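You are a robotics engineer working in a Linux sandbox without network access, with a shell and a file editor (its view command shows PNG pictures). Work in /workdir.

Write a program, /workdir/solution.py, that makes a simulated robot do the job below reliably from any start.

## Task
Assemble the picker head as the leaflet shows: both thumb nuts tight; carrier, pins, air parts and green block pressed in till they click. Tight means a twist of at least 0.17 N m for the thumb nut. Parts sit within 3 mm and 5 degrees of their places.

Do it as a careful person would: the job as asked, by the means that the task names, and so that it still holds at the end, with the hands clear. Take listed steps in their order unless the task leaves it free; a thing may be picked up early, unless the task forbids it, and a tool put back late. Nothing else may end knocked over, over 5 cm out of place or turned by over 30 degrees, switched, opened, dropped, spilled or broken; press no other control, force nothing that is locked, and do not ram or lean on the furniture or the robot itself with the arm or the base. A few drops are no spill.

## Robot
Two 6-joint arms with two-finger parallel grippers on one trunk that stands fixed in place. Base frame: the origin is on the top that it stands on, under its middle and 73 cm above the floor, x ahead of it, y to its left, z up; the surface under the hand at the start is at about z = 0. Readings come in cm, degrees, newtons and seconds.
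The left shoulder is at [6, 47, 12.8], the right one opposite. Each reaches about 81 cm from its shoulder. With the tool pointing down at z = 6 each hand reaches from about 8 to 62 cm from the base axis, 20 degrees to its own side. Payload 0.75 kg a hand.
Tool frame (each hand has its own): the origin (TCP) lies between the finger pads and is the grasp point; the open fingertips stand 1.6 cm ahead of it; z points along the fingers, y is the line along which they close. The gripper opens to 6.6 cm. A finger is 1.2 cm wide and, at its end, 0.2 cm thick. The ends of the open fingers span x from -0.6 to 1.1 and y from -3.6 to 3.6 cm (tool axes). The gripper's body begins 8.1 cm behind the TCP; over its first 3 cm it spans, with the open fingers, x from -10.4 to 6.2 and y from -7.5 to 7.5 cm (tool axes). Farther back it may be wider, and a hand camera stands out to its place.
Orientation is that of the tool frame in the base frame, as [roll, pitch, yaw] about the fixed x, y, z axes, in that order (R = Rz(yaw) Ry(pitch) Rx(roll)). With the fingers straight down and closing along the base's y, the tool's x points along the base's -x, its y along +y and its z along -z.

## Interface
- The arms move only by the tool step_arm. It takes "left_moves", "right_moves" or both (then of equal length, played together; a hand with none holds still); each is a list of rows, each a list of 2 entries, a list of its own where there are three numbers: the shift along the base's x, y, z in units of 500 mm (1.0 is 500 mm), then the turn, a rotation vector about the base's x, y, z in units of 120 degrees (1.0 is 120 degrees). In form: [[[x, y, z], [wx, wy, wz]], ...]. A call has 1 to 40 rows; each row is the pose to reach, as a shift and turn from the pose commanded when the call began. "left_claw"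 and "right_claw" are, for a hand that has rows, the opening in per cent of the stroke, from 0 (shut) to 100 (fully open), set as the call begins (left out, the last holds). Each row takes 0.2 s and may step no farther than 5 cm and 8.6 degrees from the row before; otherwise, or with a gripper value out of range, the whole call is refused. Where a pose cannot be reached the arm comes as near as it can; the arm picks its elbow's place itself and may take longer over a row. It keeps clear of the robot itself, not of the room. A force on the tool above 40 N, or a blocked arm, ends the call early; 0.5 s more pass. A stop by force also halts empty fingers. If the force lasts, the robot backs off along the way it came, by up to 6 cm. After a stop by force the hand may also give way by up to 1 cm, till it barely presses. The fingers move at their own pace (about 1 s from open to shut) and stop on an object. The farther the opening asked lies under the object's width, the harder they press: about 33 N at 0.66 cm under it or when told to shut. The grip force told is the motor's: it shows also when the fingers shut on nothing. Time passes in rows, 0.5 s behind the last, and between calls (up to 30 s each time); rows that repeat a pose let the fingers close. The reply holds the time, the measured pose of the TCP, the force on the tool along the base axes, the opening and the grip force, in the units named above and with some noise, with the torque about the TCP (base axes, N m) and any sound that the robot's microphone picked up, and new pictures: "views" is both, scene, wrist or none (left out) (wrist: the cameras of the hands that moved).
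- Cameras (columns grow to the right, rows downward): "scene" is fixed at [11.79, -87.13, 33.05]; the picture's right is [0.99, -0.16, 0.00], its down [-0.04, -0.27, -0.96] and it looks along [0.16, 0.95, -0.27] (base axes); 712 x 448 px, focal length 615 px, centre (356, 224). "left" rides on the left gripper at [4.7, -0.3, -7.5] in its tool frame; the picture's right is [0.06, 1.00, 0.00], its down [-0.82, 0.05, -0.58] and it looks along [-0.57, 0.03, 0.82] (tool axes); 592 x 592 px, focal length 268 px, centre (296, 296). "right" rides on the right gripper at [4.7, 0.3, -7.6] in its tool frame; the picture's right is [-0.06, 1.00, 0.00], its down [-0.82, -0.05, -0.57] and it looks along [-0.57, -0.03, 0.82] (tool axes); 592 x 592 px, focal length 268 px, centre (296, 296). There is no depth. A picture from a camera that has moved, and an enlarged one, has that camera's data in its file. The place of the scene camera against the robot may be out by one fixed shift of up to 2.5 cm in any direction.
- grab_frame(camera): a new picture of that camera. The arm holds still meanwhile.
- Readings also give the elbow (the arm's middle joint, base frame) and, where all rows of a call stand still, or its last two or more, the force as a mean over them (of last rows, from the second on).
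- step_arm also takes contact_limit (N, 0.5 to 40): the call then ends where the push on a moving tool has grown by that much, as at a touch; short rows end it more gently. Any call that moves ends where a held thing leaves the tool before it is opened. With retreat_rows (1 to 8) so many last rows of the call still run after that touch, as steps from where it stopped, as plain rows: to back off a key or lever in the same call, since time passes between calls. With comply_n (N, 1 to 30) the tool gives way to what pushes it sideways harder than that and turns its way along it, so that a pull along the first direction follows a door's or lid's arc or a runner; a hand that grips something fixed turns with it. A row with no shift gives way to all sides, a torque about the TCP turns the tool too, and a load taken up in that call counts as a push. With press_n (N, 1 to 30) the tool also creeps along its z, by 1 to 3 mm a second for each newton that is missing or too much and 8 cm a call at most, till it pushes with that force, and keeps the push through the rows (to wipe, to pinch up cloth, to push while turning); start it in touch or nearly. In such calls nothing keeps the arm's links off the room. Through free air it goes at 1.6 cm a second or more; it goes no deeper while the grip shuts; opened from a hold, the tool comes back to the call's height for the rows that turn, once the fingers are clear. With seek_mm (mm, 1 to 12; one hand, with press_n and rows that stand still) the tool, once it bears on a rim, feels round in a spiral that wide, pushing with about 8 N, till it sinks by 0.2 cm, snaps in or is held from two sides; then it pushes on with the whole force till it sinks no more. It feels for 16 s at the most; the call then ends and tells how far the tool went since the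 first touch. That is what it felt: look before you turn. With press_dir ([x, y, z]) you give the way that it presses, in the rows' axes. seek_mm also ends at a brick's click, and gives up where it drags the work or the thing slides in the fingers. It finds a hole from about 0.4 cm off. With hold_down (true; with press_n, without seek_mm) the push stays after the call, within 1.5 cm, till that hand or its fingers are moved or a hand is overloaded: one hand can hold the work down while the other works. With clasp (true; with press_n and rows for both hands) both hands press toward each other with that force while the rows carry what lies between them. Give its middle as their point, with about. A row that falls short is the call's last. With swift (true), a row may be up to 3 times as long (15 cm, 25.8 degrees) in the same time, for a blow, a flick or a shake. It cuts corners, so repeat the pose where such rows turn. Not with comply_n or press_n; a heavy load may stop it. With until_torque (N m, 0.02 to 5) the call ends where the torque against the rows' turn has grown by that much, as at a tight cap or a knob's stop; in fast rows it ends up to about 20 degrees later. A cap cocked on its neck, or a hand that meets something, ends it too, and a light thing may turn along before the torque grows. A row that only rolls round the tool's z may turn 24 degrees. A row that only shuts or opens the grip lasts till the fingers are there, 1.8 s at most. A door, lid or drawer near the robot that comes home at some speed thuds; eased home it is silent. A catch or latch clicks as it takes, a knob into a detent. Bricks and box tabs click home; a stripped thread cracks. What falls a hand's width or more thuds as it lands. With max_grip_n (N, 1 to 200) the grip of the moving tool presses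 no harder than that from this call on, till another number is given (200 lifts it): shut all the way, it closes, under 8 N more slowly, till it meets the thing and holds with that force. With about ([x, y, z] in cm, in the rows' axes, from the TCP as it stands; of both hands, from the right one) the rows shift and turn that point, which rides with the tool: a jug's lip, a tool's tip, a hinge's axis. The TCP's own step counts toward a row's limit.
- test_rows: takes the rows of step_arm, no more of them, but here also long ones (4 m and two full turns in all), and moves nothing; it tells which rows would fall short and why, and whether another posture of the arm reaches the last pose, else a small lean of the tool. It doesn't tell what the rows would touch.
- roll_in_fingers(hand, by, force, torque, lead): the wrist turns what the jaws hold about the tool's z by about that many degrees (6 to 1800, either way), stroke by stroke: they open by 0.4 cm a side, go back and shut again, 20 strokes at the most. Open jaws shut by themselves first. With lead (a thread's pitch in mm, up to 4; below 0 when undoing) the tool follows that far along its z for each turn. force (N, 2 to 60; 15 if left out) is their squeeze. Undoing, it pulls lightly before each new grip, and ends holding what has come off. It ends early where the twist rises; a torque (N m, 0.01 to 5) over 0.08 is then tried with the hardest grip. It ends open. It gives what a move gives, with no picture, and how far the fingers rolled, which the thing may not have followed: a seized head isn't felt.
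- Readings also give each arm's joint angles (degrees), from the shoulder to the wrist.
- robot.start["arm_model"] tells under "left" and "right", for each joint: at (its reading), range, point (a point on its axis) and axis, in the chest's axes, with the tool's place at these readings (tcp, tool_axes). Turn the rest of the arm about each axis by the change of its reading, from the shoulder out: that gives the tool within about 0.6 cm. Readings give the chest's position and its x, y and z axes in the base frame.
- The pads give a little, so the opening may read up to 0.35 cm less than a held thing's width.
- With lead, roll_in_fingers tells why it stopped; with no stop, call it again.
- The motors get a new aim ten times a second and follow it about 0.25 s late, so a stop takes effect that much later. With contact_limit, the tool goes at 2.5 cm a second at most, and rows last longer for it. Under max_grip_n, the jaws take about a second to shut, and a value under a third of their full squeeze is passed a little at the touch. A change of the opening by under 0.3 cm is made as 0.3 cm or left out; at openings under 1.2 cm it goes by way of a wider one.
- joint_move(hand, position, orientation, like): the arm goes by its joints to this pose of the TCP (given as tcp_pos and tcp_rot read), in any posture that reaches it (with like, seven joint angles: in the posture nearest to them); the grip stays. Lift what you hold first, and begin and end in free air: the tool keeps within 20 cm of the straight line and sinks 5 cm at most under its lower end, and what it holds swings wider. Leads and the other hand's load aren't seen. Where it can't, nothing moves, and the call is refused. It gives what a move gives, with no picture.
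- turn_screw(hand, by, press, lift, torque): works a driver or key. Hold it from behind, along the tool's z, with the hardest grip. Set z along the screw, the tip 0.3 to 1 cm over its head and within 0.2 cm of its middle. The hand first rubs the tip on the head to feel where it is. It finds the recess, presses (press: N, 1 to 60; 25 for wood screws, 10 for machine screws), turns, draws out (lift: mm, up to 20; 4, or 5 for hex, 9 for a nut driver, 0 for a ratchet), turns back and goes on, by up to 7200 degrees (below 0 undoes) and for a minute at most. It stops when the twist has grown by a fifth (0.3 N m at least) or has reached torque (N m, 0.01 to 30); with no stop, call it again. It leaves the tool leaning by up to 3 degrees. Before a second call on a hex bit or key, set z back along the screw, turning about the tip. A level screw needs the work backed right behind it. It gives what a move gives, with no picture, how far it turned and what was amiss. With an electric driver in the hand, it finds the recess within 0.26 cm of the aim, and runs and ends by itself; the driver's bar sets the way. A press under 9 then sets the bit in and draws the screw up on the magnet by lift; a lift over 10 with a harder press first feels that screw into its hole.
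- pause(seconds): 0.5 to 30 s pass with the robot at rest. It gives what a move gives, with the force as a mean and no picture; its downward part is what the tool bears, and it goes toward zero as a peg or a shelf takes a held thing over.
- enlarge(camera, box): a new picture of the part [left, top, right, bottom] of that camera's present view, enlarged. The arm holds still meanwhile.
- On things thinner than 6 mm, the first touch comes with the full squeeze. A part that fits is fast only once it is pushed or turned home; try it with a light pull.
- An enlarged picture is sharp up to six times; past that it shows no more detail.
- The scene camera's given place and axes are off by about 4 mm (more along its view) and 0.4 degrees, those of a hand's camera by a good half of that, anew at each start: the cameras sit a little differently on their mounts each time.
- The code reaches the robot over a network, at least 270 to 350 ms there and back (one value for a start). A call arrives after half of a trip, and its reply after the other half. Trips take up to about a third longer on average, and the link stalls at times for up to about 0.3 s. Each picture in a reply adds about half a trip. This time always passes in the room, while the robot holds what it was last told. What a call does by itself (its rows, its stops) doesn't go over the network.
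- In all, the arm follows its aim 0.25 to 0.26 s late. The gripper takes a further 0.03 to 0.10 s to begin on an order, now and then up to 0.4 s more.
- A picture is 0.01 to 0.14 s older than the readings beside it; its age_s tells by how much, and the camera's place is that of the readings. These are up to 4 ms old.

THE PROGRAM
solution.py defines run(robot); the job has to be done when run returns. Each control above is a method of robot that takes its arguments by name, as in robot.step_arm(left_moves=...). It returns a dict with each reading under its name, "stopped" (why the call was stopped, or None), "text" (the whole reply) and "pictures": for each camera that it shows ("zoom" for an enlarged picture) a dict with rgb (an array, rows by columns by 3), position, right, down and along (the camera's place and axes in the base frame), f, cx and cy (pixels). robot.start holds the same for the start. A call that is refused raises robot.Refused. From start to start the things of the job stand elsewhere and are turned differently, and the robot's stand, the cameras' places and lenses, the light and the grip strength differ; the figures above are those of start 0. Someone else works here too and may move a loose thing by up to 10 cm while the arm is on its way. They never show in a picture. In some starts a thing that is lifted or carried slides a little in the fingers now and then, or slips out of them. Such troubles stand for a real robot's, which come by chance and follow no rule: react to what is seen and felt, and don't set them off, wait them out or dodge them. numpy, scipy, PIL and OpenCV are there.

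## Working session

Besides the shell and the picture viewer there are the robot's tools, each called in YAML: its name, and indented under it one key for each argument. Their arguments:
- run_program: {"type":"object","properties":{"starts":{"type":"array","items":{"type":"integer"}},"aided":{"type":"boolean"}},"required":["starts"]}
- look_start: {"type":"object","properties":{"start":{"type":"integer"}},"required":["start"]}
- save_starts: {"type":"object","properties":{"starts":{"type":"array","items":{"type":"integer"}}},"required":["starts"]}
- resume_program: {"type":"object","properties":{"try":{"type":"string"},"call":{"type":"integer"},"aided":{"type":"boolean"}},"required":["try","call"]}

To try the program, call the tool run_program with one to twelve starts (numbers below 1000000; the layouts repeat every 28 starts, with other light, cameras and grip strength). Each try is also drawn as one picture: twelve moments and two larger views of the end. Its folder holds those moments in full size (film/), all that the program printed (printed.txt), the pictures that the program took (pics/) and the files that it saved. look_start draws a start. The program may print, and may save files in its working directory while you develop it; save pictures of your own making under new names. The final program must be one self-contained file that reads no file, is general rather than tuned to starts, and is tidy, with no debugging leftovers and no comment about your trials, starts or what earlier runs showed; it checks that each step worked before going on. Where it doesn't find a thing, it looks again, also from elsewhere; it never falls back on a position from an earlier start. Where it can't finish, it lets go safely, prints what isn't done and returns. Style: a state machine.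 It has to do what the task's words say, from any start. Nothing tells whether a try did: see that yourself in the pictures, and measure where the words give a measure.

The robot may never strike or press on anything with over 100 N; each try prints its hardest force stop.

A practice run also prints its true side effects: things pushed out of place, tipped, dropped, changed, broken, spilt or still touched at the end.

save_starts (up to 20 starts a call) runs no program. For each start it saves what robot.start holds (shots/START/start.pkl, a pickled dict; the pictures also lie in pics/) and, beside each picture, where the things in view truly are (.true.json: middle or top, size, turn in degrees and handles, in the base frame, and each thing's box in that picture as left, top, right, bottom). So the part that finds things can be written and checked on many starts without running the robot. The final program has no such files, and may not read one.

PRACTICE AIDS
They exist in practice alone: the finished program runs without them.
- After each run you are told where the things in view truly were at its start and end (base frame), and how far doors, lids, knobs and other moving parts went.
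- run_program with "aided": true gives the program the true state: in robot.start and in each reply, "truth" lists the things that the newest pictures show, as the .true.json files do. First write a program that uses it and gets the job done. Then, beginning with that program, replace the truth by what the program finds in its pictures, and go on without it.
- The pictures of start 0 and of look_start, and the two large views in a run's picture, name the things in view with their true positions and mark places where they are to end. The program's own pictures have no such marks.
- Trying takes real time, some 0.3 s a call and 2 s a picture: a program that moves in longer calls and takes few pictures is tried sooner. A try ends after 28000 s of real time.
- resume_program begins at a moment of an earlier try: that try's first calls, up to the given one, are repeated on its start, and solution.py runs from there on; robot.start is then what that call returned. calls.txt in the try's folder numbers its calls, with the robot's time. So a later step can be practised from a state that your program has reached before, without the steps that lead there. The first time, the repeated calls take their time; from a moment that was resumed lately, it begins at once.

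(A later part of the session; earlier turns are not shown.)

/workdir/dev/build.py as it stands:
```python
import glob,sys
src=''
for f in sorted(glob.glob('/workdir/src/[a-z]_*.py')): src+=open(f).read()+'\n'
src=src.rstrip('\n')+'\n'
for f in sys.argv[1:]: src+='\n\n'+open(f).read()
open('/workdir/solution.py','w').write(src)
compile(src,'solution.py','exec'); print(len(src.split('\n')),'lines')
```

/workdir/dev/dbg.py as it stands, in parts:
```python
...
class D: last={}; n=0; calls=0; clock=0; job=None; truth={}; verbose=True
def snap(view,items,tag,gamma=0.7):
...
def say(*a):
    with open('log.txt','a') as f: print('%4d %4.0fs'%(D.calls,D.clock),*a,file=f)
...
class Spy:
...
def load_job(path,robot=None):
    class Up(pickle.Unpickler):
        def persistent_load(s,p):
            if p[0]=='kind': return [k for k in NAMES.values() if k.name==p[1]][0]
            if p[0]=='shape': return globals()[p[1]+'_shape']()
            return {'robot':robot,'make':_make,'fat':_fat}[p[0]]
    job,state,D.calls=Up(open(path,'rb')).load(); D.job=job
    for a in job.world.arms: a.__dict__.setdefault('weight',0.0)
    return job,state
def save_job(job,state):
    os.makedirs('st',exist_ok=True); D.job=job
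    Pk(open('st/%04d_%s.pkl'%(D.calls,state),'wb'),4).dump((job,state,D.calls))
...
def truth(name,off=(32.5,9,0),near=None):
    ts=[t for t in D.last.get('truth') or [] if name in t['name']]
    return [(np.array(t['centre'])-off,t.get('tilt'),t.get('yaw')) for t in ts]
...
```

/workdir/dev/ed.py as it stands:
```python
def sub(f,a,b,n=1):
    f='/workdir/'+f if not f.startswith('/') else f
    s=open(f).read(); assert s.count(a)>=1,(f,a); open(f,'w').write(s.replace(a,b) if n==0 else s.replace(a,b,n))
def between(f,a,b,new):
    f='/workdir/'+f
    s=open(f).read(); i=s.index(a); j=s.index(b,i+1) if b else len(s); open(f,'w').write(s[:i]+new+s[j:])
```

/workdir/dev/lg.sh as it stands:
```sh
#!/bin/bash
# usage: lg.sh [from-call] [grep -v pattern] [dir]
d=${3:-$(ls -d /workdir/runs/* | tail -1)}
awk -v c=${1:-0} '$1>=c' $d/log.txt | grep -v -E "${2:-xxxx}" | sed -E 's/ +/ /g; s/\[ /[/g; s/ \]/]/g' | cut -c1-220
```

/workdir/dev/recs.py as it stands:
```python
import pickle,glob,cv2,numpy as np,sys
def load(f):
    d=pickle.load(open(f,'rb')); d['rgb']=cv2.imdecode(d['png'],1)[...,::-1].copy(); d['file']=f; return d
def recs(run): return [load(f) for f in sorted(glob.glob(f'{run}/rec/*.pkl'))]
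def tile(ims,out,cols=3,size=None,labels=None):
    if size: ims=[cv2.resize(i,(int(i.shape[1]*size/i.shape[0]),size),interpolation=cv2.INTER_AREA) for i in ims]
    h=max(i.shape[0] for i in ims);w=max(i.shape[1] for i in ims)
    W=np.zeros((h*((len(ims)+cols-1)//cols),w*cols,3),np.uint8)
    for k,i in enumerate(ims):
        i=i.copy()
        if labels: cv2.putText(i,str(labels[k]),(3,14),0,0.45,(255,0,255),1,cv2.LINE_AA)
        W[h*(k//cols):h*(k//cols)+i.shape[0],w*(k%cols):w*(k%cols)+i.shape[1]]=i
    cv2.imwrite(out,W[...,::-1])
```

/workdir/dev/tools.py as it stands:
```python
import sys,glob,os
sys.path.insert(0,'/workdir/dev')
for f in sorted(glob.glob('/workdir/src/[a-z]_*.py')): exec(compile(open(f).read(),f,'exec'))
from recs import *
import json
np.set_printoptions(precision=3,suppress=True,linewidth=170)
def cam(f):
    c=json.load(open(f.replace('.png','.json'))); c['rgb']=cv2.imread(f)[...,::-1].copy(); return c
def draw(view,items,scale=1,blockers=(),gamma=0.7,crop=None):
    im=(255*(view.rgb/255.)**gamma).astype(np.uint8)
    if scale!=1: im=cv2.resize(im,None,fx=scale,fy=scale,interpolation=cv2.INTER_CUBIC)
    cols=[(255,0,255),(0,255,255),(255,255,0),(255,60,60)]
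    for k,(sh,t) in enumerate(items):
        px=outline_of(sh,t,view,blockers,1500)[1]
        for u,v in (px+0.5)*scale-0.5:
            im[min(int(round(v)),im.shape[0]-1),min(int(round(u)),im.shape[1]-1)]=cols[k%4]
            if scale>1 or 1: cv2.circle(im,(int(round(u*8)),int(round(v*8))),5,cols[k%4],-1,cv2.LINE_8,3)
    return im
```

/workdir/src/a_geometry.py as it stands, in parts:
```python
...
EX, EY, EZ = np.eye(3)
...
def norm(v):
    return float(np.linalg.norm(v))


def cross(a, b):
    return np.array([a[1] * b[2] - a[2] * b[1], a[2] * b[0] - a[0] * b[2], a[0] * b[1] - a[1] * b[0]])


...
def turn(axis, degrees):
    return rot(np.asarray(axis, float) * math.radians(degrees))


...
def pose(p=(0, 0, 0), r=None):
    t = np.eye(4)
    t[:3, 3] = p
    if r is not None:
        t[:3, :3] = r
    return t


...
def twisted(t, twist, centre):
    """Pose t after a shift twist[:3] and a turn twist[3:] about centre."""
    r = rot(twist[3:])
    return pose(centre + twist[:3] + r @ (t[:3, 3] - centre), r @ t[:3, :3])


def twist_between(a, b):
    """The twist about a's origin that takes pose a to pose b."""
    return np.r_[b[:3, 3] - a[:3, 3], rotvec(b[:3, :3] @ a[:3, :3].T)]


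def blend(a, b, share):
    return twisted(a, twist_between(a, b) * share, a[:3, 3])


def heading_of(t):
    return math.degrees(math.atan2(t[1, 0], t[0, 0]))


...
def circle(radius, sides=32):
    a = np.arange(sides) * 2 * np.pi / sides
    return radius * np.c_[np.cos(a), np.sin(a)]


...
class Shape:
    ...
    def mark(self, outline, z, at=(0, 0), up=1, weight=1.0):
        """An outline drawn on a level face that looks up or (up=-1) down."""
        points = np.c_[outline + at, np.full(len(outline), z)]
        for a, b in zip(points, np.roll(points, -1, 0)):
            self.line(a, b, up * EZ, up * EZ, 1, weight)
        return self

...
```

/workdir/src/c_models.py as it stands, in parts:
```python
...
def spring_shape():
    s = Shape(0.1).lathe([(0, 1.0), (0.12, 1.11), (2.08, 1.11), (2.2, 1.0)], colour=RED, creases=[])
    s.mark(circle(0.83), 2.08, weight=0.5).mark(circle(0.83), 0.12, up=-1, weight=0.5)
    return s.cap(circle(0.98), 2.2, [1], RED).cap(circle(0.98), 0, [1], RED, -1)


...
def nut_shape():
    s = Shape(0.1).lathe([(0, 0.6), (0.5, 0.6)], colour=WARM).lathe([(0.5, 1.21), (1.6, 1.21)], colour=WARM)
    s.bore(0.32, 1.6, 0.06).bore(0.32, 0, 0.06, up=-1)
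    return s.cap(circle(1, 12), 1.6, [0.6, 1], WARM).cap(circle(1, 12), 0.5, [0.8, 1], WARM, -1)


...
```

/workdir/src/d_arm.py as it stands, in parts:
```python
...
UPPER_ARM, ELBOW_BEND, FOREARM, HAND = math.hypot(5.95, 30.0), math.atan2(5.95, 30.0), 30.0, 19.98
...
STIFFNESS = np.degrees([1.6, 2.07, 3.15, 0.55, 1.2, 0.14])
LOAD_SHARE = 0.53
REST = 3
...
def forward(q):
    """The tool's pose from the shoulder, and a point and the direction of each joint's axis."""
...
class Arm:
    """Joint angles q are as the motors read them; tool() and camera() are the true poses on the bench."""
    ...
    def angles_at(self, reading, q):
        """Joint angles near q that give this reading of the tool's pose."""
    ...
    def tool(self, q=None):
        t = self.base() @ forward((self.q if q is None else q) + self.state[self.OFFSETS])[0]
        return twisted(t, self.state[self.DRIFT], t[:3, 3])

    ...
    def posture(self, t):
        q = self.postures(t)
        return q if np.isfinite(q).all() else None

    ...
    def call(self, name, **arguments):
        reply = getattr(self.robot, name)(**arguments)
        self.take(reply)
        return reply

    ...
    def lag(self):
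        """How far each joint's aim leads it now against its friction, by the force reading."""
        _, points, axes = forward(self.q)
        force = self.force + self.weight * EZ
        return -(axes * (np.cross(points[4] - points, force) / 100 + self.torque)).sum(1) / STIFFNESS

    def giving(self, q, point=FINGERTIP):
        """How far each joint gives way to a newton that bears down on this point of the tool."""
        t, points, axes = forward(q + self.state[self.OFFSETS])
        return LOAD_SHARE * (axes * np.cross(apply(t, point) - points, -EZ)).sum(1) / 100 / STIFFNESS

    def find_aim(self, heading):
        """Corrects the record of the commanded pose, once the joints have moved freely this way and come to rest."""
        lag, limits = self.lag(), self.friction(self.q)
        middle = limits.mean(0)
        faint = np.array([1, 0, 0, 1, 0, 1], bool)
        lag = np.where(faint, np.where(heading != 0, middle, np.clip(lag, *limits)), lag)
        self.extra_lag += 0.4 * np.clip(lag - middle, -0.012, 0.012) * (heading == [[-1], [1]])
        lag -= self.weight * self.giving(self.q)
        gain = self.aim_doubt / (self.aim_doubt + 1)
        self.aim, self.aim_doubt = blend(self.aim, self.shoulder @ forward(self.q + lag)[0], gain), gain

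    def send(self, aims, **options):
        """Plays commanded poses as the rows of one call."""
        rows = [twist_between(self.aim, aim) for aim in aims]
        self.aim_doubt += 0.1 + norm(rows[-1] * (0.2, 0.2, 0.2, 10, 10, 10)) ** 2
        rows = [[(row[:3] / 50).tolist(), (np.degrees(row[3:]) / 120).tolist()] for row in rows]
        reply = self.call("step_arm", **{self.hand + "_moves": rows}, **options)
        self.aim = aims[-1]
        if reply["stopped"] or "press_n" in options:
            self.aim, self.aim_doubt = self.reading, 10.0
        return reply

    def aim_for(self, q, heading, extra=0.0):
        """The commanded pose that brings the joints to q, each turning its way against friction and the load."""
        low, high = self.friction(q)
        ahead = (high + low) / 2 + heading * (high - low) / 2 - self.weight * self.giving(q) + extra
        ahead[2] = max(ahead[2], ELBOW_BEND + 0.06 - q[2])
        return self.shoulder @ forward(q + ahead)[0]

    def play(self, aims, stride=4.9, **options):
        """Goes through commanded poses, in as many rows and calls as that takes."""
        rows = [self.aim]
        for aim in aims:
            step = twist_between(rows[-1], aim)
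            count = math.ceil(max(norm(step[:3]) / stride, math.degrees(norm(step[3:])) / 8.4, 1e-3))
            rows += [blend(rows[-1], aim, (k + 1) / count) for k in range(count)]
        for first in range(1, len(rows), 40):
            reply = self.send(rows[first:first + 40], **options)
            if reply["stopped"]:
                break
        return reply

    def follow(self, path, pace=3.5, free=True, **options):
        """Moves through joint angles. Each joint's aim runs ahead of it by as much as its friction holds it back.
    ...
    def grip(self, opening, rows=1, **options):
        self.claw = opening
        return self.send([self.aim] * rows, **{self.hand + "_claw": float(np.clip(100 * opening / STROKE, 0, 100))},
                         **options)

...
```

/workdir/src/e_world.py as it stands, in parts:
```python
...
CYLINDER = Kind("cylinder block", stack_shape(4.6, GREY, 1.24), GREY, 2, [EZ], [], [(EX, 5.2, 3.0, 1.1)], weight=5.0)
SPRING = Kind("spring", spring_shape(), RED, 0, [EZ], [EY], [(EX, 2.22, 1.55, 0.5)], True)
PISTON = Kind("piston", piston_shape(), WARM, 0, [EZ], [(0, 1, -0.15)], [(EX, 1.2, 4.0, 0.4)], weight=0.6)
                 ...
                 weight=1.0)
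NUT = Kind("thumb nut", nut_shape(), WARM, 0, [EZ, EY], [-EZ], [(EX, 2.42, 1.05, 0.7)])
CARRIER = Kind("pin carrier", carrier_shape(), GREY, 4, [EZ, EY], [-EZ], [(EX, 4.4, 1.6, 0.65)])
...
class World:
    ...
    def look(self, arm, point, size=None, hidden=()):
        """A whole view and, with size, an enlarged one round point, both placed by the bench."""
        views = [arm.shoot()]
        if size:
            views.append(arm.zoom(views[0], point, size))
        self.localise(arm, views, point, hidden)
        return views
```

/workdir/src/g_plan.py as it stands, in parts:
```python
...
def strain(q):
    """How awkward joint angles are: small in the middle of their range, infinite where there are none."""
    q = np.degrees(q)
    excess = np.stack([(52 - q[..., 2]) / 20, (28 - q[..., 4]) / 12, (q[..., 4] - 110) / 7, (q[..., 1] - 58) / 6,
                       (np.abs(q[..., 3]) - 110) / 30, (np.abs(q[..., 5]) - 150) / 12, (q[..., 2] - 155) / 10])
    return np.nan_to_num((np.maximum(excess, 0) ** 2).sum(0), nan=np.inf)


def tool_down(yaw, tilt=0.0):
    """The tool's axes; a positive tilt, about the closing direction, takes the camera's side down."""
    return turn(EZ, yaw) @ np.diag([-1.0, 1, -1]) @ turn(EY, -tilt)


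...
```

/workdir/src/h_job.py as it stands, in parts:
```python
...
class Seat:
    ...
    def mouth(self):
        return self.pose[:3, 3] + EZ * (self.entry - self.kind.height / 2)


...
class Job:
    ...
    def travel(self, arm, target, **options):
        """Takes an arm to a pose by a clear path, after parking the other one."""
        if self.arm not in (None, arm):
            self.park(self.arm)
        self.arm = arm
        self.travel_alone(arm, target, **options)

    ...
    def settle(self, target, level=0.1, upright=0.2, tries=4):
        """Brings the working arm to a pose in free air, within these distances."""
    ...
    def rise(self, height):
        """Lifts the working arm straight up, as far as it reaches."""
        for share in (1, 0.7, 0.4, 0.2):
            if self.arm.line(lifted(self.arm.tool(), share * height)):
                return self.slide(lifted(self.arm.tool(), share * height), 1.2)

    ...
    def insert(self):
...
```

```bash
cd /workdir && dev/lg.sh 344 'localise|grip [0-9.]* ->' | cut -c1-200
```

```text
 346 674s slide [-0.05 -4.6 14.72] err [0.04 -0.09 0.1 -0.18 -0.13 0.11] F [-6. 9. -6.] 
 346 674s start q [-57.12 30.42 61.33 -1.88 89.4 31.41] rec-q [0.08 -0.13 -0.29 -0. 0.18 -0.06] lag [0.12 -0.05 -0.45 -0.01 0.27 -0.15] z 14.82
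 346 674s band [[-0.14375, -1.507457931932207, -0.7036991700962651, -0.15454545454545454, -0.1930987430786263, -0.17857142857142858], [0.14375, 1.0496228783088415, 0.1873534646926028, 0.15454545454545
 347 677s 40 q [-56.86 30.4 60.82 -2.72 89.98 71.71] rec-q [-0.19 -0.12 0.22 0.84 -0.4 -0.36] lag [0.05 0.17 -0.19 0.1 -0.17 0.13] z 15.09
 348 680s 40 q [-56.7 30.59 59.9 -3.2 91.21 111.6] rec-q [-0.35 -0.3 1.13 1.32 -1.61 -0.25] lag [0.01 0.62 -0.29 0.11 -0.19 0.44] z 15.41
 349 682s 40 q [-56.58 31.5 58.32 -3.17 92.67 151.59] rec-q [-0.46 -1.21 2.7 1.28 -3.07 -0.24] lag [-0.03 0.86 -0.52 0.19 0.18 0.24] z 15.43
 350 685s -45 q [-56.58 31.65 58.98 -3.17 91.3 107.33] rec-q [-0.47 -1.36 2.05 1.29 -1.71 -0.98] lag [0.03 -0.26 0.38 0.02 -0.28 -0.3] z 14.96
 351 687s -45 q [-56.74 31.51 60.63 -2.65 89.84 61.85] rec-q [-0.3 -1.22 0.4 0.77 -0.25 -0.5] lag [-0.05 -1.21 0.27 0.13 -0.26 -0.41] z 14.21
 352 690s -45 q [-57.19 31.42 61.01 -1.56 89.7 16.52] rec-q [0.14 -1.13 0.02 -0.32 -0.11 -0.17] lag [-0.22 -1.24 -0.23 0.08 -0.28 -0.3] z 14.10
 353 693s -45 q [-57.5 31.45 59.59 -0.79 91.04 -28.6] rec-q [0.46 -1.16 1.44 -1.09 -1.44 -0.05] lag [-0.14 0.13 -0.54 0.14 0.27 -0.12] z 14.82
 354 695s -45 q [-57.61 31.4 58.59 -0.54 92.46 -73.8] rec-q [0.56 -1.11 2.44 -1.34 -2.86 0.15] lag [0.01 0.71 -0.53 0.25 0.27 -0.42] z 15.39
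 355 698s -45 q [-57.53 31.99 57.44 -1.11 93.84 -118.79] rec-q [0.48 -1.69 3.58 -0.77 -4.24 0.14] lag [0.04 0.82 -0.55 -0. 0.25 -0.11] z 15.47
 356 701s 45 q [-57.58 32. 57.87 -0.46 92.55 -74.27] rec-q [0.54 -1.7 3.16 -1.42 -2.95 0.62] lag [-0.12 0.11 0.47 0.24 -0.06 0.04] z 15.24
 357 703s 45 q [-57.66 31.94 59.9 -0.45 90.78 -29.44] rec-q [0.62 -1.65 1.13 -1.44 -1.19 0.79] lag [-0.03 -1.19 0.19 -0.1 -0.19 0.32] z 14.23
 358 706s 45 q [-57.41 31.87 60.34 -1.29 90.14 16.28] rec-q [0.36 -1.58 0.69 -0.59 -0.55 0.07] lag [0.22 -1.1 -0.04 -0.17 0.25 0.12] z 14.05
 359 709s 45 q [-57.11 31.69 60.95 -2.27 89.65 61.47] rec-q [0.07 -1.4 0.08 0.39 -0.06 -0.12] lag [0.2 -1.3 0.14 -0.14 0.27 0.22] z 13.89
 360 711s 45 q [-56.7 31.65 60.05 -3.06 90.98 106.67] rec-q [-0.34 -1.36 0.98 1.18 -1.38 -0.32] lag [0.04 -0.5 -0.53 -0.19 0.11 0.34] z 14.39
 361 714s 45 q [-56.69 31.68 58.5 -3.07 92.59 151.79] rec-q [-0.35 -1.39 2.52 1.19 -2.99 -0.44] lag [-0.12 0.48 -0.52 0.08 0.2 0.46] z 15.18
 362 719s -135 q [-57.22 31.49 60.65 -1.52 89.77 16.59] rec-q [0.17 -1.2 0.38 -0.36 -0.18 -0.24] lag [-0.14 -1.15 0.27 0.14 0.01 -0.09] z 14.22
 363 724s -135 q [-57.41 32.01 57.51 -1.27 93.66 -118.47] rec-q [0.37 -1.71 3.51 -0.61 -4.05 -0.18] lag [0.14 0.58 -0.29 -0.16 -0.25 -0.06] z 15.41
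 364 729s 135 q [-57.58 31.97 60.54 -1.3 89.84 16.02] rec-q [0.53 -1.68 0.5 -0.58 -0.26 0.33] lag [0.1 -1.5 0.2 -0.16 -0.29 0.37] z 13.86
 365 734s 135 q [-56.75 31.75 58.52 -2.99 92.55 151.65] rec-q [-0.3 -1.45 2.5 1.11 -2.95 -0.3] lag [0.09 0.56 -0.49 0.16 0.26 0.14] z 15.11
```

```bash
cd /workdir && cat > dev/x7.py <<'E'
def run(robot):
    job,_=load_job('/workdir/runs/027_start1/st/0344_screw.pkl',Spy(robot)); self=job
    seat,arm=self.seat,self.arm
    arm.grip(3.5,2); self.rise(6); self.in_hand=None
    rng=np.random.default_rng(0); out=[]
    for arm in job.world.arms:
        rec=[]
        send=Arm.send
        def spy(s,aims,**o):
            rec.append(('row',twist_between(s.aim,aims[-1]))); r=send(s,aims,**o); rec.append(('read',s.q.copy(),s.lag(),r['stopped'])); return r
        Arm.send=spy
        for k in range(14):
            while True:
                t=pose((rng.uniform(-14,0),arm.side*rng.uniform(0,28),rng.uniform(19,26)),tool_down(rng.uniform(0,360),rng.uniform(-30,30)))
                q=arm.posture(t)
                if q is not None and strain(q)<0.5: break
            self.travel(arm,t)
        Arm.send=send
        out.append((rec,arm.state.copy(),arm.covariance.copy(),arm.shoulder))
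    pickle.dump(out,open('moves.pkl','wb'))
E
python dev/build.py dev/dbg.py dev/x7.py
```

```text
1923 lines
```

resume_program:
  try: "027_start1"
  call: 344

```text
start 1: the program ran to its end; ended at 851 s after 33 calls; force stops 0; side effects: none; picture: runs/030_start1/film.png
truly, at the start (base frame, cm): insulating plate middle [37.8, 30.5, 2.0], turned -90.0 degrees; cylinder block middle [21.0, 30.5, 3.1], turned -90.0 degrees; return spring middle [7.3, 3.4, 1.1], turned 7.0 degrees; brass piston middle [18.1, 7.3, 3.5], turned 90.0 degrees; end plate middle [29.4, 30.5, 2.0], turned -90.0 degrees; code reader middle [47.2, -19.6, 1.2], turned 3.0 degrees; thumb nut middle [13.1, 20.8, 0.8], turned 100.0 degrees; thumb nut middle [16.5, -13.6, 1.6], turned -24.0 degrees; pin carrier middle [25.4, -13.8, 2.0], turned -65.0 degrees; gripper pin middle [38.5, -8.0, 3.6], turned -90.0 degrees; gripper pin middle [38.5, -11.0, 3.6], turned -90.0 degrees; gripper pin middle [38.5, -14.0, 3.6], turned -90.0 degrees; gripper pin middle [38.5, -17.0, 3.6], turned -90.0 degrees; air fitting middle [22.1, -20.9, 1.5], turned 137.0 degrees; air silencer middle [18.4, -21.6, 1.5], turned -160.0 degrees; terminal block middle [14.3, -2.6, 1.1], turned 180.0 degrees
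truly, at the end (base frame, cm): insulating plate middle [32.5, 9.1, 3.0], turned -90.0 degrees; cylinder block middle [32.5, 9.1, 5.7], turned -90.0 degrees; brass piston middle [32.4, 9.1, 9.1], turned -19.0 degrees; end plate middle [32.5, 9.0, 8.4], turned -90.0 degrees; code reader middle [35.1, 17.2, 4.0], turned 90.0 degrees; thumb nut middle [32.5, 4.5, 10.2], turned 165.0 degrees; thumb nut middle [16.5, -13.6, 1.6], turned -24.0 degrees; pin carrier middle [25.4, -13.8, 2.0], turned -65.0 degrees; gripper pin middle [38.5, -8.0, 3.6], turned -90.0 degrees; gripper pin middle [38.5, -11.0, 3.6], turned -90.0 degrees; gripper pin middle [38.5, -14.0, 3.6], turned -90.0 degrees; gripper pin middle [38.5, -17.0, 3.6], turned -90.0 degrees; air fitting middle [28.9, 16.8, 3.5], turned 123.0 degrees; air silencer middle [28.9, 1.2, 3.5], turned 65.0 degrees; terminal block middle [35.1, 0.9, 3.3], turned -90.0 degrees; yellow towel middle [24.5, -37.6, 2.7], its own corners [[16.9, -30.5, 0.7], [25.3, -39.8, 0.3], [30.8, -49.4, 0.3], [19.0, -33.6, 2.7]], 21% lying open
```

```bash
cd /workdir && cat > t.py <<'E'
import sys; sys.path.insert(0,'dev')
from tools import *
from scipy.optimize import least_squares
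out=pickle.load(open('runs/030_start1/moves.pkl','rb'))
for rec,state,cov,sh in out:
    rows=[r[1] for r in rec if r[0]=='row']; reads=[r for r in rec if r[0]=='read']
    def res(c):
        e=[]
        for k in range(1,len(rows)):
            a=forward(reads[k-1][1]+reads[k-1][2]+c)[0]; b=forward(reads[k][1]+reads[k][2]+c)[0]
            e.append(twist_between(twisted(a,rows[k],a[:3,3]),b)*(1,1,1,57.3,57.3,57.3))
        return np.array(e)
    print(len(rows),'vision offs',np.degrees(state[:6]),'+-',np.degrees(np.sqrt(np.diag(cov)[:6])),'base',state[12:15],np.degrees(state[15:18]))
    f=least_squares(lambda c:res(c).ravel(),np.zeros(6),loss='soft_l1',f_scale=0.5)
    print('fit',np.degrees(f.x))
    for n,c in (('zero',np.zeros(6)),('vision',state[:6]),('fit',f.x)): print(n,np.sqrt((res(c)**2).mean(0)))
E
python t.py
```

```text
14 vision offs [-0.152 -0.036 -0.024  2.26  -1.113  0.739] +- [1.339 0.162 0.104 0.049 0.082 0.098] base [-1.355  0.453  0.098] [ 0.082  0.081 -0.437]
fit [-0.543 -1.33   0.462  0.025 -0.112  1.067]
zero [0.125 0.133 0.348 1.103 0.715 0.427]
vision [0.164 0.444 0.348 1.222 2.741 0.782]
fit [0.09  0.161 0.121 0.193 0.365 0.346]
17 vision offs [ 0.668  0.948 -0.121 -2.404 -0.245  0.232] +- [1.309 0.243 0.145 0.059 0.081 0.106] base [-0.864  0.792  0.197] [ 0.155 -0.514  0.223]
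fit [ 0.317 -1.388  0.162 -0.057  0.03   3.382]
zero [0.116 0.357 0.341 1.306 1.393 0.587]
vision [0.143 0.602 0.408 3.512 2.907 0.961]
fit [0.098 0.283 0.195 0.223 0.932 0.474]
```

```bash
cd /workdir && cat > t.py <<'E'
import sys; sys.path.insert(0,'dev')
from tools import *
from scipy.optimize import least_squares
out=pickle.load(open('runs/030_start1/moves.pkl','rb'))
def grav(q):
    t,p,ax=forward(q)
    masses=[((p[1]+p[2])/2,1.0),(p[2],0),((p[2]+p[4])/2,1.0),((p[4]+t[:3,3])/2,1.0)]
    # torque on joints of unit masses
    def tq(pt,first): 
        v=(ax*np.cross(pt-p,-EZ)).sum(1); v[first:]=0; return v
    return np.array([tq((p[1]+p[2])/2,2),tq((p[2]+p[4])/2,4),tq(p[4]+8*t[:3,2],6)])/100/STIFFNESS
def run_fit(name,model,n,arms=(0,1),show=False):
    def res(x):
        e=[]
        for i in arms:
            rec=out[i][0]
            rows=[r[1] for r in rec if r[0]=='row']; reads=[r for r in rec if r[0]=='read']
            T=[forward(r[1]+r[2]+model(x,r[1]))[0] for r in reads]
            for k in range(1,len(rows)):
                a,b=T[k-1],T[k]
                e.append(twist_between(twisted(a,rows[k],a[:3,3]),b)*(1,1,1,57.3,57.3,57.3))
        return np.array(e)
    f=least_squares(lambda x:res(x).ravel(),np.zeros(n),loss='soft_l1',f_scale=0.3)
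    print(name,f.x,'rms',np.sqrt((res(f.x)**2).mean(0)),'med',np.median(np.abs(res(f.x)),0))
    if show: print(res(f.x))
    return f.x
R=np.radians
run_fit('const',lambda x,q:R([0,x[0],x[1],0,x[2],0]),3)
run_fit('grav1',lambda x,q:-x[0]*grav(q).sum(0),1)
run_fit('grav3',lambda x,q:-x@grav(q),3)
def m(x,q):
    g=grav(q).sum(0); return -g*np.r_[0,x[0],x[1],x[2],x[2],0]
x=run_fit('gravj',m,3,show=True)
for a in (0,1): run_fit('gravj',m,3,arms=(a,))
q=R([-57,30.4,61.3,-1.9,89.4,31]); print(np.degrees(m(x,q)))
E
python t.py
```

```text
const [-1.177  0.149 -0.067] rms [0.151 0.231 0.176 0.253 0.736 0.427] med [0.135 0.084 0.13  0.126 0.225 0.231]
grav1 [2.389] rms [0.087 0.243 0.162 0.216 0.729 0.422] med [0.068 0.049 0.105 0.129 0.102 0.249]
grav3 [-0.415  4.641  1.31 ] rms [0.087 0.243 0.162 0.211 0.729 0.421] med [0.064 0.054 0.115 0.12  0.105 0.251]
gravj [2.361 2.458 1.093] rms [0.087 0.243 0.164 0.21  0.729 0.42 ] med [0.063 0.054 0.105 0.108 0.096 0.248]
[[ 0.028  0.022 -0.085 -0.704 -0.086 -0.538]
 [-0.123 -0.048  0.076 -0.108  0.021  0.362]
 [ 0.02   0.095  0.     0.049 -0.145  0.166]
 [-0.002 -0.054  0.035 -0.023  0.233  0.287]
 [-0.101  0.148 -0.032  0.106 -0.38  -0.026]
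 [ 0.055 -0.291 -0.172 -0.062  0.105 -0.48 ]
 [ 0.042  0.149  0.254  0.027 -0.451  0.651]
 [ 0.101 -0.074 -0.175  0.052  0.307 -0.189]
 [ 0.107  0.006  0.028 -0.284 -0.048 -0.235]
 [-0.065  0.009  0.136  0.177  0.08   0.186]
 [-0.088 -0.016  0.083  0.119 -0.06  -0.267]
 [-0.02  -0.049 -0.047  0.067  0.04   0.294]
 [ 0.163  0.105 -0.039 -0.003 -0.152 -0.34 ]
 [ 0.144  1.219  0.313  0.178 -3.806 -1.542]
 [ 0.063 -0.065  0.118 -0.    -0.009  0.019]
 [-0.123 -0.051 -0.23  -0.199  0.08  -0.109]
 [ 0.032  0.073  0.234  0.29  -0.024  0.248]
 [ 0.027 -0.013  0.018 -0.034  0.284 -0.669]
 [ 0.049  0.044 -0.216 -0.132  0.014  0.259]
 [-0.044 -0.008 -0.06  -0.081  0.048  0.171]
 [-0.095 -0.02   0.287 -0.236  0.018  0.254]
 [ 0.084 -0.011 -0.105  0.142  0.269 -0.018]
 [ 0.054 -0.054  0.067  0.411  0.096 -0.449]
 [-0.17   0.054 -0.095  0.093 -0.207  0.223]
 [ 0.154 -0.185  0.194  0.15   0.284 -0.068]
 [-0.023  0.054 -0.368  0.055  0.238  0.298]
 [-0.084  0.038  0.086 -0.087 -0.061 -0.225]
 [ 0.021  0.047  0.166  0.36   0.124 -0.172]
 [-0.033 -0.054 -0.154 -0.164 -0.059  0.214]]
gravj [2.568 2.029 1.612] rms [0.081 0.104 0.112 0.233 0.199 0.351] med [0.06  0.064 0.076 0.073 0.102 0.281]
gravj [2.036 3.282 0.894] rms [0.086 0.323 0.19  0.193 0.957 0.471] med [0.065 0.059 0.148 0.118 0.094 0.224]
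[-0.    -1.091 -0.35  -0.005  0.001  0.   ]
```

```bash
cd /workdir && cat > t.py <<'E'
import sys; sys.path.insert(0,'dev')
from ed import *
sub('src/d_arm.py','''    def find_aim(self, heading):''','''    def commanded(self, q, lead):
        """The commanded pose whose joints lead q by this much, once the arm's own weight has had its share."""
        t, points, axes = forward(q)
        for middle, joints in (((points[1] + points[2]) / 2, 2), ((points[2] + points[4]) / 2, 4),
                               (points[4] + 8 * t[:3, 2], 6)):
            torques = (axes * np.cross(middle - points, -EZ)).sum(1) * (np.arange(6) < joints)
            lead = lead - LINK_WEIGHT * torques / 100 / STIFFNESS
        q = q + lead
        q[2] = max(q[2], ELBOW_BEND + 0.06)
        return self.shoulder @ forward(q)[0]

    def find_aim(self, heading):''')
sub('src/d_arm.py','LOAD_SHARE = 0.53','LOAD_SHARE, LINK_WEIGHT = 0.53, 2.4')
sub('src/d_arm.py','blend(self.aim, self.shoulder @ forward(self.q + lag)[0], gain), gain','blend(self.aim, self.commanded(self.q, lag), gain), gain')
between('src/d_arm.py','        ahead = (high + low)','    def play','''        return self.commanded(q, (high + low) / 2 + heading * (high - low) / 2 - self.weight * self.giving(q) + extra)

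''')
sub('src/d_arm.py','self.aim_doubt += 0.1 + norm(rows[-1] * (0.2, 0.2, 0.2, 10, 10, 10)) ** 2','self.aim_doubt += 0.05 + norm(rows[-1] * (0.03, 0.03, 0.03, 1, 1, 1)) ** 2')
sub('dev/dbg.py',"    for a in job.world.arms: a.__dict__.setdefault('weight',0.0)","""    for a in job.world.arms:
        a.__dict__.setdefault('weight',0.0)
        if int(path.split('runs/')[1][:3])<31: q=a.angles_at(a.aim,a.q); a.aim=a.commanded(q,0*q); a.aim_doubt=3""")
sub('src/c_models.py','[(0.5, 1.21), (1.6, 1.21)]','[(0.5, 1.235), (1.6, 1.235)]')
sub('src/c_models.py','[(0, 1.0), (0.12, 1.11), (2.08, 1.11), (2.2, 1.0)]','[(0, 1.02), (0.12, 1.135), (2.08, 1.135), (2.2, 1.02)]')
sub('src/c_models.py','s.mark(circle(0.83), 2.08, weight=0.5).mark(circle(0.83), 0.12','s.mark(circle(0.85), 2.08, weight=0.5).mark(circle(0.85), 0.12')
sub('src/e_world.py','[(EX, 2.42, 1.05, 0.7)]','[(EX, 2.47, 1.05, 0.8)]')
sub('src/e_world.py','[(EX, 2.22, 1.55, 0.5)]','[(EX, 2.27, 1.55, 0.5)]')
E
python t.py
cat > dev/x7.py <<'E'
def run(robot):
    job,_=load_job('/workdir/runs/027_start1/st/0344_screw.pkl',Spy(robot)); self=job
    seat,arm=self.seat,self.arm; axis=seat.pose[:3,3]
    def nut(): return [t for t in truth('thumb nut') if t[0][2]>5]
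    def roll(tool,deg_,sink=0,**o):
        n=math.ceil(abs(deg_)/8)
        path=[arm.posture(twisted(tool,np.r_[0,0,-sink*(k+1)/n,0,0,math.radians(deg_*(k+1)/n)],axis)) for k in range(n)]
        r=arm.follow(path,**o)
        say('roll',deg_,'q6 %.1f'%np.degrees(arm.q[5]),arm.tool()[:3,3],'F',arm.force.round(),'T',arm.torque,'grip',r[arm.hand+'_gripper_force'],arm.opening,nut())
        return r
    def here(z): return pose((0,-4.5,z),tool_down(heading_of(arm.tool())+180))
    arm.grip(3.3,1)
    for k in range(16):
        z=11.15-0.045*k
        roll(here(z),np.degrees(arm.q[5])+85)
        base=here(z); self.settle(base,0.1,0.15,3)
        arm.grip(0,1,max_grip_n=12)
        r=roll(base,-168,0.045,until_torque=0.12,free=False)
        if r['stopped']: break
        arm.grip(3.3,1)
    save_job(self,'tight')
    arm.grip(3.3,1); roll(here(z),np.degrees(arm.q[5])+20)
    base=here(z); self.settle(base,0.1,0.15,3)
    arm.grip(0,2,max_grip_n=200)
    for k in range(14):
        r=arm.send([arm.aim@pose(r=turn(EZ,2))]*3)
        say('tw',k,'q6 %.1f'%np.degrees(arm.q[5]),arm.tool()[:3,3],'F',arm.force.round(),'T',arm.torque,'grip',r[arm.hand+'_gripper_force'],arm.opening,nut())
    v=self.world.look(arm,seat.mouth(),6); snap(v[-1],[],'roll')
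E
python dev/build.py dev/dbg.py dev/x7.py
```

```text
1942 lines
```

resume_program:
  try: "027_start1"
  call: 344
  aided: true

```text
start 1: the program ran to its end; ended at 961 s after 93 calls; force stops 0; side effects: head nut is still touched; picture: runs/031_start1/film.png
truly, at the start (base frame, cm): insulating plate middle [37.8, 30.5, 2.0], turned -90.0 degrees; cylinder block middle [21.0, 30.5, 3.1], turned -90.0 degrees; return spring middle [7.3, 3.4, 1.1], turned 7.0 degrees; brass piston middle [18.1, 7.3, 3.5], turned 90.0 degrees; end plate middle [29.4, 30.5, 2.0], turned -90.0 degrees; code reader middle [47.2, -19.6, 1.2], turned 3.0 degrees; thumb nut middle [13.1, 20.8, 0.8], turned 100.0 degrees; thumb nut middle [16.5, -13.6, 1.6], turned -24.0 degrees; pin carrier middle [25.4, -13.8, 2.0], turned -65.0 degrees; gripper pin middle [38.5, -8.0, 3.6], turned -90.0 degrees; gripper pin middle [38.5, -11.0, 3.6], turned -90.0 degrees; gripper pin middle [38.5, -14.0, 3.6], turned -90.0 degrees; gripper pin middle [38.5, -17.0, 3.6], turned -90.0 degrees; air fitting middle [22.1, -20.9, 1.5], turned 137.0 degrees; air silencer middle [18.4, -21.6, 1.5], turned -160.0 degrees; terminal block middle [14.3, -2.6, 1.1], turned 180.0 degrees
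truly, at the end (base frame, cm): insulating plate middle [32.5, 9.0, 3.0], turned -90.0 degrees; cylinder block middle [32.5, 9.0, 5.7], turned -90.0 degrees; brass piston middle [32.4, 9.1, 9.1], turned -19.0 degrees; end plate middle [32.5, 9.0, 8.4], turned -90.0 degrees; code reader middle [35.1, 17.1, 4.0], turned 90.0 degrees; thumb nut middle [32.5, 4.5, 9.6], turned 134.0 degrees; thumb nut middle [16.5, -13.6, 1.6], turned -24.0 degrees; pin carrier middle [25.4, -13.8, 2.0], turned -65.0 degrees; gripper pin middle [38.5, -8.0, 3.6], turned -90.0 degrees; gripper pin middle [38.5, -11.0, 3.6], turned -90.0 degrees; gripper pin middle [38.5, -14.0, 3.6], turned -90.0 degrees; gripper pin middle [38.5, -17.0, 3.6], turned -90.0 degrees; air fitting middle [28.9, 16.8, 3.5], turned 123.0 degrees; air silencer middle [28.9, 1.2, 3.5], turned 65.0 degrees; terminal block middle [35.1, 0.8, 3.3], turned -90.0 degrees; head flange middle [32.5, 9.0, 5.5], turned -90.0 degrees
```

```bash
cd /workdir && dev/lg.sh 344 'localise|grip [0-9.]* ->' | sed 's/TRUE.*//; s/array//' | cut -c1-200
```

```text
 346 677s roll 116.50782145192093 q6 -84.6 [-0.02 -4.55 11.08] F [-8. 10. -6.] T [-0.28 -0.2 -0.02] grip 0.0 3.32 [(([0. , -4.5, 10.2]), 0, 165.0)]
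 348 685s roll -168 q6 83.3 [0.03 -4.46 11.08] F [-0. 2. -0.] T [-0.01 0. 0.07] grip 9.5 2.38 [(([0. , -4.5, 10.1]), 0, -3.0)]
 350 693s roll 168.39525207478542 q6 -84.7 [-0.02 -4.58 10.85] F [1. 1. -3.] T [-0.21 -0.14 -0.02] grip 0.1 3.27 [(([0. , -4.5, 10.1]), 0, -3.0)]
 351 695s slide [0. -4.5 11.11] err [0.05 0.13 -0.07 0.25 0.02 0.31] F [-1. 0. -2.] 
 352 696s slide [0. -4.5 11.11] err [-0.06 -0.05 -0.04 -0.1 0.06 0.12] F [-0. -1. -1.] 
 354 706s roll -168 q6 83.3 [0.05 -4.48 11.05] F [-4. 7. -1.] T [-0.26 -0.18 0.08] grip 9.8 2.43 [(([0. , -4.5, 10.1]), 0, -170.0)]
 356 713s roll 168.33215463254749 q6 -85.2 [0.04 -4.63 11.19] F [4. -5. 0.] T [0.14 0.08 -0.04] grip 0.1 3.35 [(([0. , -4.5, 10.1]), 0, -170.0)]
 357 715s slide [0. -4.5 11.06] err [-0.06 0.05 -0.05 0.19 0.11 -0.01] F [-5. 6. -3.] 
 359 724s roll -168 q6 82.7 [0.04 -4.47 11.02] F [-4. 5. -3.] T [-0.06 -0.13 0.06] grip 9.4 2.38 [(([0. , -4.5, 10.1]), 0, 24.0)]
 361 731s roll 167.82357886695183 q6 -85.0 [0.09 -4.57 11.11] F [-2. 1. -1.] T [-0.06 0. -0.05] grip 0.1 3.27 [(([0. , -4.5, 10.1]), 0, 24.0)]
 362 733s slide [0. -4.5 11.02] err [-0.02 0.06 -0.11 0.11 0.07 0.08] F [-0. 3. -3.] 
 364 745s roll -168 q6 82.7 [0.03 -4.49 11.11] F [-1. 2. 0.] T [-0.04 -0.08 0.04] grip 10.3 2.43 [(([0. , -4.5, 10.]), 0, -142.0)]
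 366 752s roll 168.0046029635047 q6 -85.1 [0.04 -4.54 11.11] F [2. -3. 0.] T [0.3 0.1 -0.01] grip 0.0 3.35 [(([0. , -4.5, 10.]), 0, -142.0)]
 368 760s roll -168 q6 83.0 [-0. -4.49 11.06] F [2. -3. 1.] T [-0.09 -0.14 0.06] grip 10.0 2.38 [(([0. , -4.5, 10.]), 0, 52.0)]
 370 768s roll 168.02568483921158 q6 -84.9 [0.03 -4.49 11.05] F [-4. 7. -4.] T [-0.29 -0.18 -0.03] grip 0.0 3.27 [(([0. , -4.5, 10.]), 0, 52.0)]
 372 775s roll -168 q6 82.7 [-0.01 -4.52 11.05] F [2. -4. 2.] T [0.31 0.08 0.03] grip 9.8 2.43 [(([0. , -4.5, 9.9]), 0, -116.0)]
 374 783s roll 168.26718322518835 q6 -85.1 [0.07 -4.57 10.92] F [7. -12. 4.] T [0.25 0.16 -0.06] grip 0.1 3.32 [(([0. , -4.5, 9.9]), 0, -116.0)]
 376 793s roll -168 q6 82.8 [0.02 -4.5 10.97] F [1. 0. -0.] T [0.17 -0.02 0.04] grip 9.5 2.38 [(([0. , -4.5, 9.9]), 0, 83.0)]
 378 800s roll 167.9627550798382 q6 -84.6 [0.03 -4.69 11.06] F [2. -4. -1.] T [0.03 0.04 -0.01] grip 0.1 3.27 [(([0. , -4.5, 9.9]), 0, 84.0)]
 379 802s slide [0. -4.5 10.84] err [-0.01 -0.22 0.19 -0.36 -0.07 0.1] F [6. -10. 4.] 
 380 804s slide [0. -4.5 10.84] err [0.03 -0.05 0.16 0.08 -0.07 0.29] F [-1. 2. -1.] 
 381 806s slide [0. -4.5 10.84] err [-0.04 -0.09 0.12 -0.09 0.07 -0.11] F [-1. 0. -1.] 
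 383 817s roll -168 q6 83.1 [-0.01 -4.5 10.81] F [4. -7. 1.] T [0.36 0.09 0.06] grip 9.8 2.43 [(([0. , -4.5, 9.8]), 0, -82.0)]
 385 824s roll 168.39911255820599 q6 -84.7 [-0.12 -4.5 10.92] F [-3. 3. -1.] T [0.16 0.12 -0.05] grip 0.0 3.35 [(([0. , -4.5, 9.8]), 0, -83.0)]
 386 826s slide [0. -4.5 10.79] err [-0.07 0.04 -0.24 0.21 0.34 0.18] F [8. -12. 2.] 
 387 828s slide [0. -4.5 10.79] err [0.03 0.03 0.25 -0.32 -0.16 0.2] F [-2. 2. -1.] 
 388 830s slide [0. -4.5 10.79] err [-0.07 0.08 0.16 0.17 0.2 0.21] F [-6. 8. -5.] 
 390 839s roll -168 q6 83.0 [0.06 -4.48 10.96] F [-5. 8. -0.] T [-0.16 -0.17 0.09] grip 9.8 2.38 [(([0. , -4.5, 9.8]), 0, 111.0)]
 392 846s roll 168.2230816658523 q6 -85.3 [-0. -4.65 10.95] F [-1. 1. 0.] T [0.1 0.09 -0.01] grip 0.1 3.27 [(([0. , -4.5, 9.8]), 0, 111.0)]
 393 848s slide [0. -4.5 10.75] err [-0.01 0.08 -0. 0.1 0.07 0.08] F [-5. 9. -6.] 
 395 857s roll -168 q6 82.9 [0.01 -4.49 10.88] F [0. -2. -0.] T [0.19 -0.01 0.03] grip 9.7 2.43 [(([0. , -4.5, 9.7]), 0, -57.0)]
 397 864s roll 167.9776130130781 q6 -85.2 [0.09 -4.53 10.84] F [3. -3. -1.] T [-0.25 -0.19 -0.01] grip 0.0 3.32 [(([0. , -4.5, 9.7]), 0, -57.0)]
 399 875s roll -168 q6 82.4 [-0. -4.55 10.88] F [-4. 4. 0.] T [-0.08 0.18 0.12] grip 9.7 2.38 [(([0. , -4.5, 9.7]), 0, 144.0)]
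 401 883s roll 167.4141480323596 q6 -85.1 [0.27 -4.6 10.79] F [3. -5. 1.] T [-0.09 -0.06 -0.02] grip 0.0 3.27 [(([0. , -4.5, 9.7]), 0, 144.0)]
 402 885s slide [0. -4.5 10.66] err [-0.15 -0.12 0.13 0.07 -0.07 -0.5] F [-7. 10. -5.] 
 403 887s slide [0. -4.5 10.66] err [0.14 -0.05 0.28 -0.12 -0.16 0.11] F [-0. 1. -1.] 
 404 888s slide [0. -4.5 10.66] err [-0.02 -0.12 0.08 -0.21 -0.21 -0.1] F [-2. 4. -2.] 
 406 897s roll -168 q6 82.5 [0.08 -4.48 10.78] F [-6. 9. -5.] T [-0.18 -0.25 0.08] grip 10.0 2.43 [(([0. , -4.5, 9.6]), 0, -24.0)]
 408 904s roll 167.8668146302885 q6 -85.0 [0.06 -4.5 10.78] F [-1. 2. -1.] T [-0.13 -0.11 -0.03] grip 0.0 3.35 [(([0. , -4.5, 9.6]), 0, -24.0)]
 409 906s slide [0. -4.5 10.61] err [-0.06 0.05 0.08 0.02 0.02 0.09] F [-8. 11. -4.] 
 411 915s roll -168 q6 83.0 [0.07 -4.46 10.79] F [-8. 12. -8.] T [-0.26 -0.2 0.08] grip 10.2 2.38 [(([0. , -4.5, 9.6]), 0, 174.0)]
 413 923s roll 168.24614379174386 q6 -85.0 [0.17 -4.56 10.56] F [1. -0. -3.] T [-0.24 -0.16 -0.01] grip 0.1 3.27 [(([0. , -4.5, 9.6]), 0, 174.0)]
 414 925s slide [0. -4.5 10.57] err [0.15 -0.03 0.03 -0.25 -0.12 0.] F [-5. 8. -4.] 
 415 927s slide [0. -4.5 10.57] err [0.03 0.01 0.03 0.02 0.02 -0.1] F [-2. 3. -1.] 
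 417 932s ! step_arm stopped in row 7 (left hand): the torque grew by the amount asked; the commanded pose is now the measured one | stopped in row 7 (left hand): the torque grew by the amount asked; 
 417 932s roll -168 q6 -38.5 [-0.1 -4.49 10.6] F [4. -6. 3.] T [0.22 0.23 -0.08] grip 9.9 2.4 [(([0. , -4.5, 9.6]), 0, 152.0)]
 419 936s roll -19.000444996251836 q6 -20.0 [0.13 -4.75 11.02] F [-1. 0. -5.] T [-0.22 -0.03 0.03] grip 0.0 3.29 [(([0. , -4.5, 9.6]), 0, 152.0)]
 420 938s slide [0. -4.5 10.57] err [-0.02 0.02 0.03 0.08 0.11 -0.12] F [-7. 11. -5.] 
 422 940s tw 0 q6 -19.1 [-0.02 -4.48 10.62] F [-1. 2. -0.] T [0.04 -0.16 0.08] grip 33.7 2.32 [(([0. , -4.5, 9.6]), 0, 152.0)]
 423 942s tw 1 q6 -17.1 [-0.01 -4.47 10.62] F [-2. 3. 0.] T [-0.08 -0.14 0.2] grip 33.0 2.32 [(([0. , -4.5, 9.6]), 0, 152.0)]
 424 944s tw 2 q6 -15.2 [-0.01 -4.47 10.62] F [-2. 2. -0.] T [-0.07 -0.11 0.21] grip 33.4 2.32 [(([0. , -4.5, 9.6]), 0, 151.0)]
 425 945s tw 3 q6 -13.5 [-0.01 -4.49 10.62] F [3. -4. 2.] T [0.19 -0.04 0.22] grip 32.8 2.32 [(([0. , -4.5, 9.6]), 0, 149.0)]
 426 946s tw 4 q6 -11.3 [-0.01 -4.49 10.62] F [2. -3. 1.] T [0.31 0.07 0.26] grip 33.0 2.32 [(([0. , -4.5, 9.6]), 0, 147.0)]
 427 948s tw 5 q6 -9.7 [-0. -4.49 10.62] F [2. -3. 0.] T [0.31 0.07 0.23] grip 33.2 2.32 [(([0. , -4.5, 9.6]), 0, 146.0)]
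 428 949s tw 6 q6 -7.5 [-0. -4.48 10.62] F [2. -3. 0.] T [0.26 0.07 0.25] grip 33.8 2.32 [(([0. , -4.5, 9.6]), 0, 144.0)]
 429 951s tw 7 q6 -5.6 [-0. -4.5 10.62] F [4. -5. 2.] T [0.29 0.15 0.29] grip 33.5 2.32 [(([0. , -4.5, 9.6]), 0, 143.0)]
 430 952s tw 8 q6 -3.6 [-0. -4.5 10.62] F [4. -5. 1.] T [0.27 0.19 0.32] grip 33.1 2.32 [(([0. , -4.5, 9.6]), 0, 141.0)]
 431 954s tw 9 q6 -1.8 [-0. -4.5 10.62] F [4. -5. 2.] T [0.35 0.14 0.29] grip 32.9 2.32 [(([0. , -4.5, 9.6]), 0, 140.0)]
 432 955s tw 10 q6 0.1 [-0. -4.49 10.62] F [4. -5. 2.] T [0.34 0.19 0.32] grip 32.9 2.32 [(([0. , -4.5, 9.6]), 0, 138.0)]
 433 957s tw 11 q6 2.0 [-0. -4.5 10.62] F [3. -5. 2.] T [0.32 0.14 0.36] grip 32.8 2.32 [(([0. , -4.5, 9.6]), 0, 137.0)]
 434 958s tw 12 q6 4.2 [-0. -4.49 10.62] F [1. -2. 0.] T [0.2 0.09 0.36] grip 33.0 2.32 [(([0. , -4.5, 9.6]), 0, 135.0)]
 435 960s tw 13 q6 5.8 [-0. -4.48 10.62] F [3. -5. 1.] T [0.32 0.09 0.37] grip 33.1 2.32 [(([0. , -4.5, 9.6]), 0, 134.0)]
```

```bash
cd /workdir && cat > dev/x7.py <<'E'
def run(robot):
    arm=Arm(robot,'left'); arm.robot=Spy(robot); D.last=robot.start
    for k in range(18):
        rows=[[[0,0,0],[0,0,-4/120]]]*3
        r=arm.call('step_arm',left_moves=rows)
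        say('tw',k,'q6 %.1f'%np.degrees(arm.q[5]),'F',arm.force.round(),'T',arm.torque,arm.opening,[t for t in truth('thumb nut') if t[0][2]>5])
E
python dev/build.py dev/dbg.py dev/x7.py
```

```text
1920 lines
```

resume_program:
  try: "031_start1"
  call: 435
  aided: true

```text
start 1: the program crashed; ended at 960 s after 0 calls; force stops 0; side effects: head nut is still touched; picture: runs/032_start1/film.png
truly, at the start (base frame, cm): insulating plate middle [37.8, 30.5, 2.0], turned -90.0 degrees; cylinder block middle [21.0, 30.5, 3.1], turned -90.0 degrees; return spring middle [7.3, 3.4, 1.1], turned 7.0 degrees; brass piston middle [18.1, 7.3, 3.5], turned 90.0 degrees; end plate middle [29.4, 30.5, 2.0], turned -90.0 degrees; code reader middle [47.2, -19.6, 1.2], turned 3.0 degrees; thumb nut middle [13.1, 20.8, 0.8], turned 100.0 degrees; thumb nut middle [16.5, -13.6, 1.6], turned -24.0 degrees; pin carrier middle [25.4, -13.8, 2.0], turned -65.0 degrees; gripper pin middle [38.5, -8.0, 3.6], turned -90.0 degrees; gripper pin middle [38.5, -11.0, 3.6], turned -90.0 degrees; gripper pin middle [38.5, -14.0, 3.6], turned -90.0 degrees; gripper pin middle [38.5, -17.0, 3.6], turned -90.0 degrees; air fitting middle [22.1, -20.9, 1.5], turned 137.0 degrees; air silencer middle [18.4, -21.6, 1.5], turned -160.0 degrees; terminal block middle [14.3, -2.6, 1.1], turned 180.0 degrees
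truly, at the end (base frame, cm): insulating plate middle [32.5, 9.0, 3.0], turned -90.0 degrees; cylinder block middle [32.5, 9.0, 5.7], turned -90.0 degrees; brass piston middle [32.4, 9.1, 9.1], turned -19.0 degrees; end plate middle [32.5, 9.0, 8.4], turned -90.0 degrees; code reader middle [35.1, 17.1, 4.0], turned 90.0 degrees; thumb nut middle [32.5, 4.5, 9.6], turned 134.0 degrees; thumb nut middle [16.5, -13.6, 1.6], turned -24.0 degrees; pin carrier middle [25.4, -13.8, 2.0], turned -65.0 degrees; gripper pin middle [38.5, -8.0, 3.6], turned -90.0 degrees; gripper pin middle [38.5, -11.0, 3.6], turned -90.0 degrees; gripper pin middle [38.5, -14.0, 3.6], turned -90.0 degrees; gripper pin middle [38.5, -17.0, 3.6], turned -90.0 degrees; air fitting middle [28.9, 16.8, 3.5], turned 123.0 degrees; air silencer middle [28.9, 1.2, 3.5], turned 65.0 degrees; head flange middle [32.5, 9.0, 5.5], turned -90.0 degrees; picker parts board middle [29.0, 9.0, 1.1], turned -90.0 degrees
Traceback (most recent call last):
  File "solution.py", line 1915, in run
    arm=Arm(robot,'left'); arm.robot=Spy(robot); D.last=robot.start
  File "solution.py", line 776, in __init__
    self.given_mount = inv(self.reading) @ View.given_pose(robot.start["pictures"][hand])
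                                                           ~~~~~~~~~~~~~~~~~~~~~~~^^^^^^
KeyError: 'left'
```

```bash
cd /workdir && dev/lg.sh 0 'localise|grip [0-9.]* ->' | sed 's/TRUE.*//; s/array//' | cut -c1-200; cat runs/032_start1/printed.txt
```

```text
Traceback (most recent call last):
  File "solution.py", line 1915, in run
    arm=Arm(robot,'left'); arm.robot=Spy(robot); D.last=robot.start
  File "solution.py", line 776, in __init__
    self.given_mount = inv(self.reading) @ View.given_pose(robot.start["pictures"][hand])
                                                           ~~~~~~~~~~~~~~~~~~~~~~~^^^^^^
KeyError: 'left'awk: fatal: cannot open file `/workdir/runs/032_start1/log.txt' for reading: No such file or directory
```

```bash
cd /workdir && sed -i "s|arm=Arm(robot,'left'); arm.robot=Spy(robot); D.last=robot.start|job,_=load_job('/workdir/runs/027_start1/st/0344_screw.pkl',Spy(robot)); arm=job.arm; D.last=robot.start|" dev/x7.py && python dev/build.py dev/dbg.py dev/x7.py
```

```text
1920 lines
```

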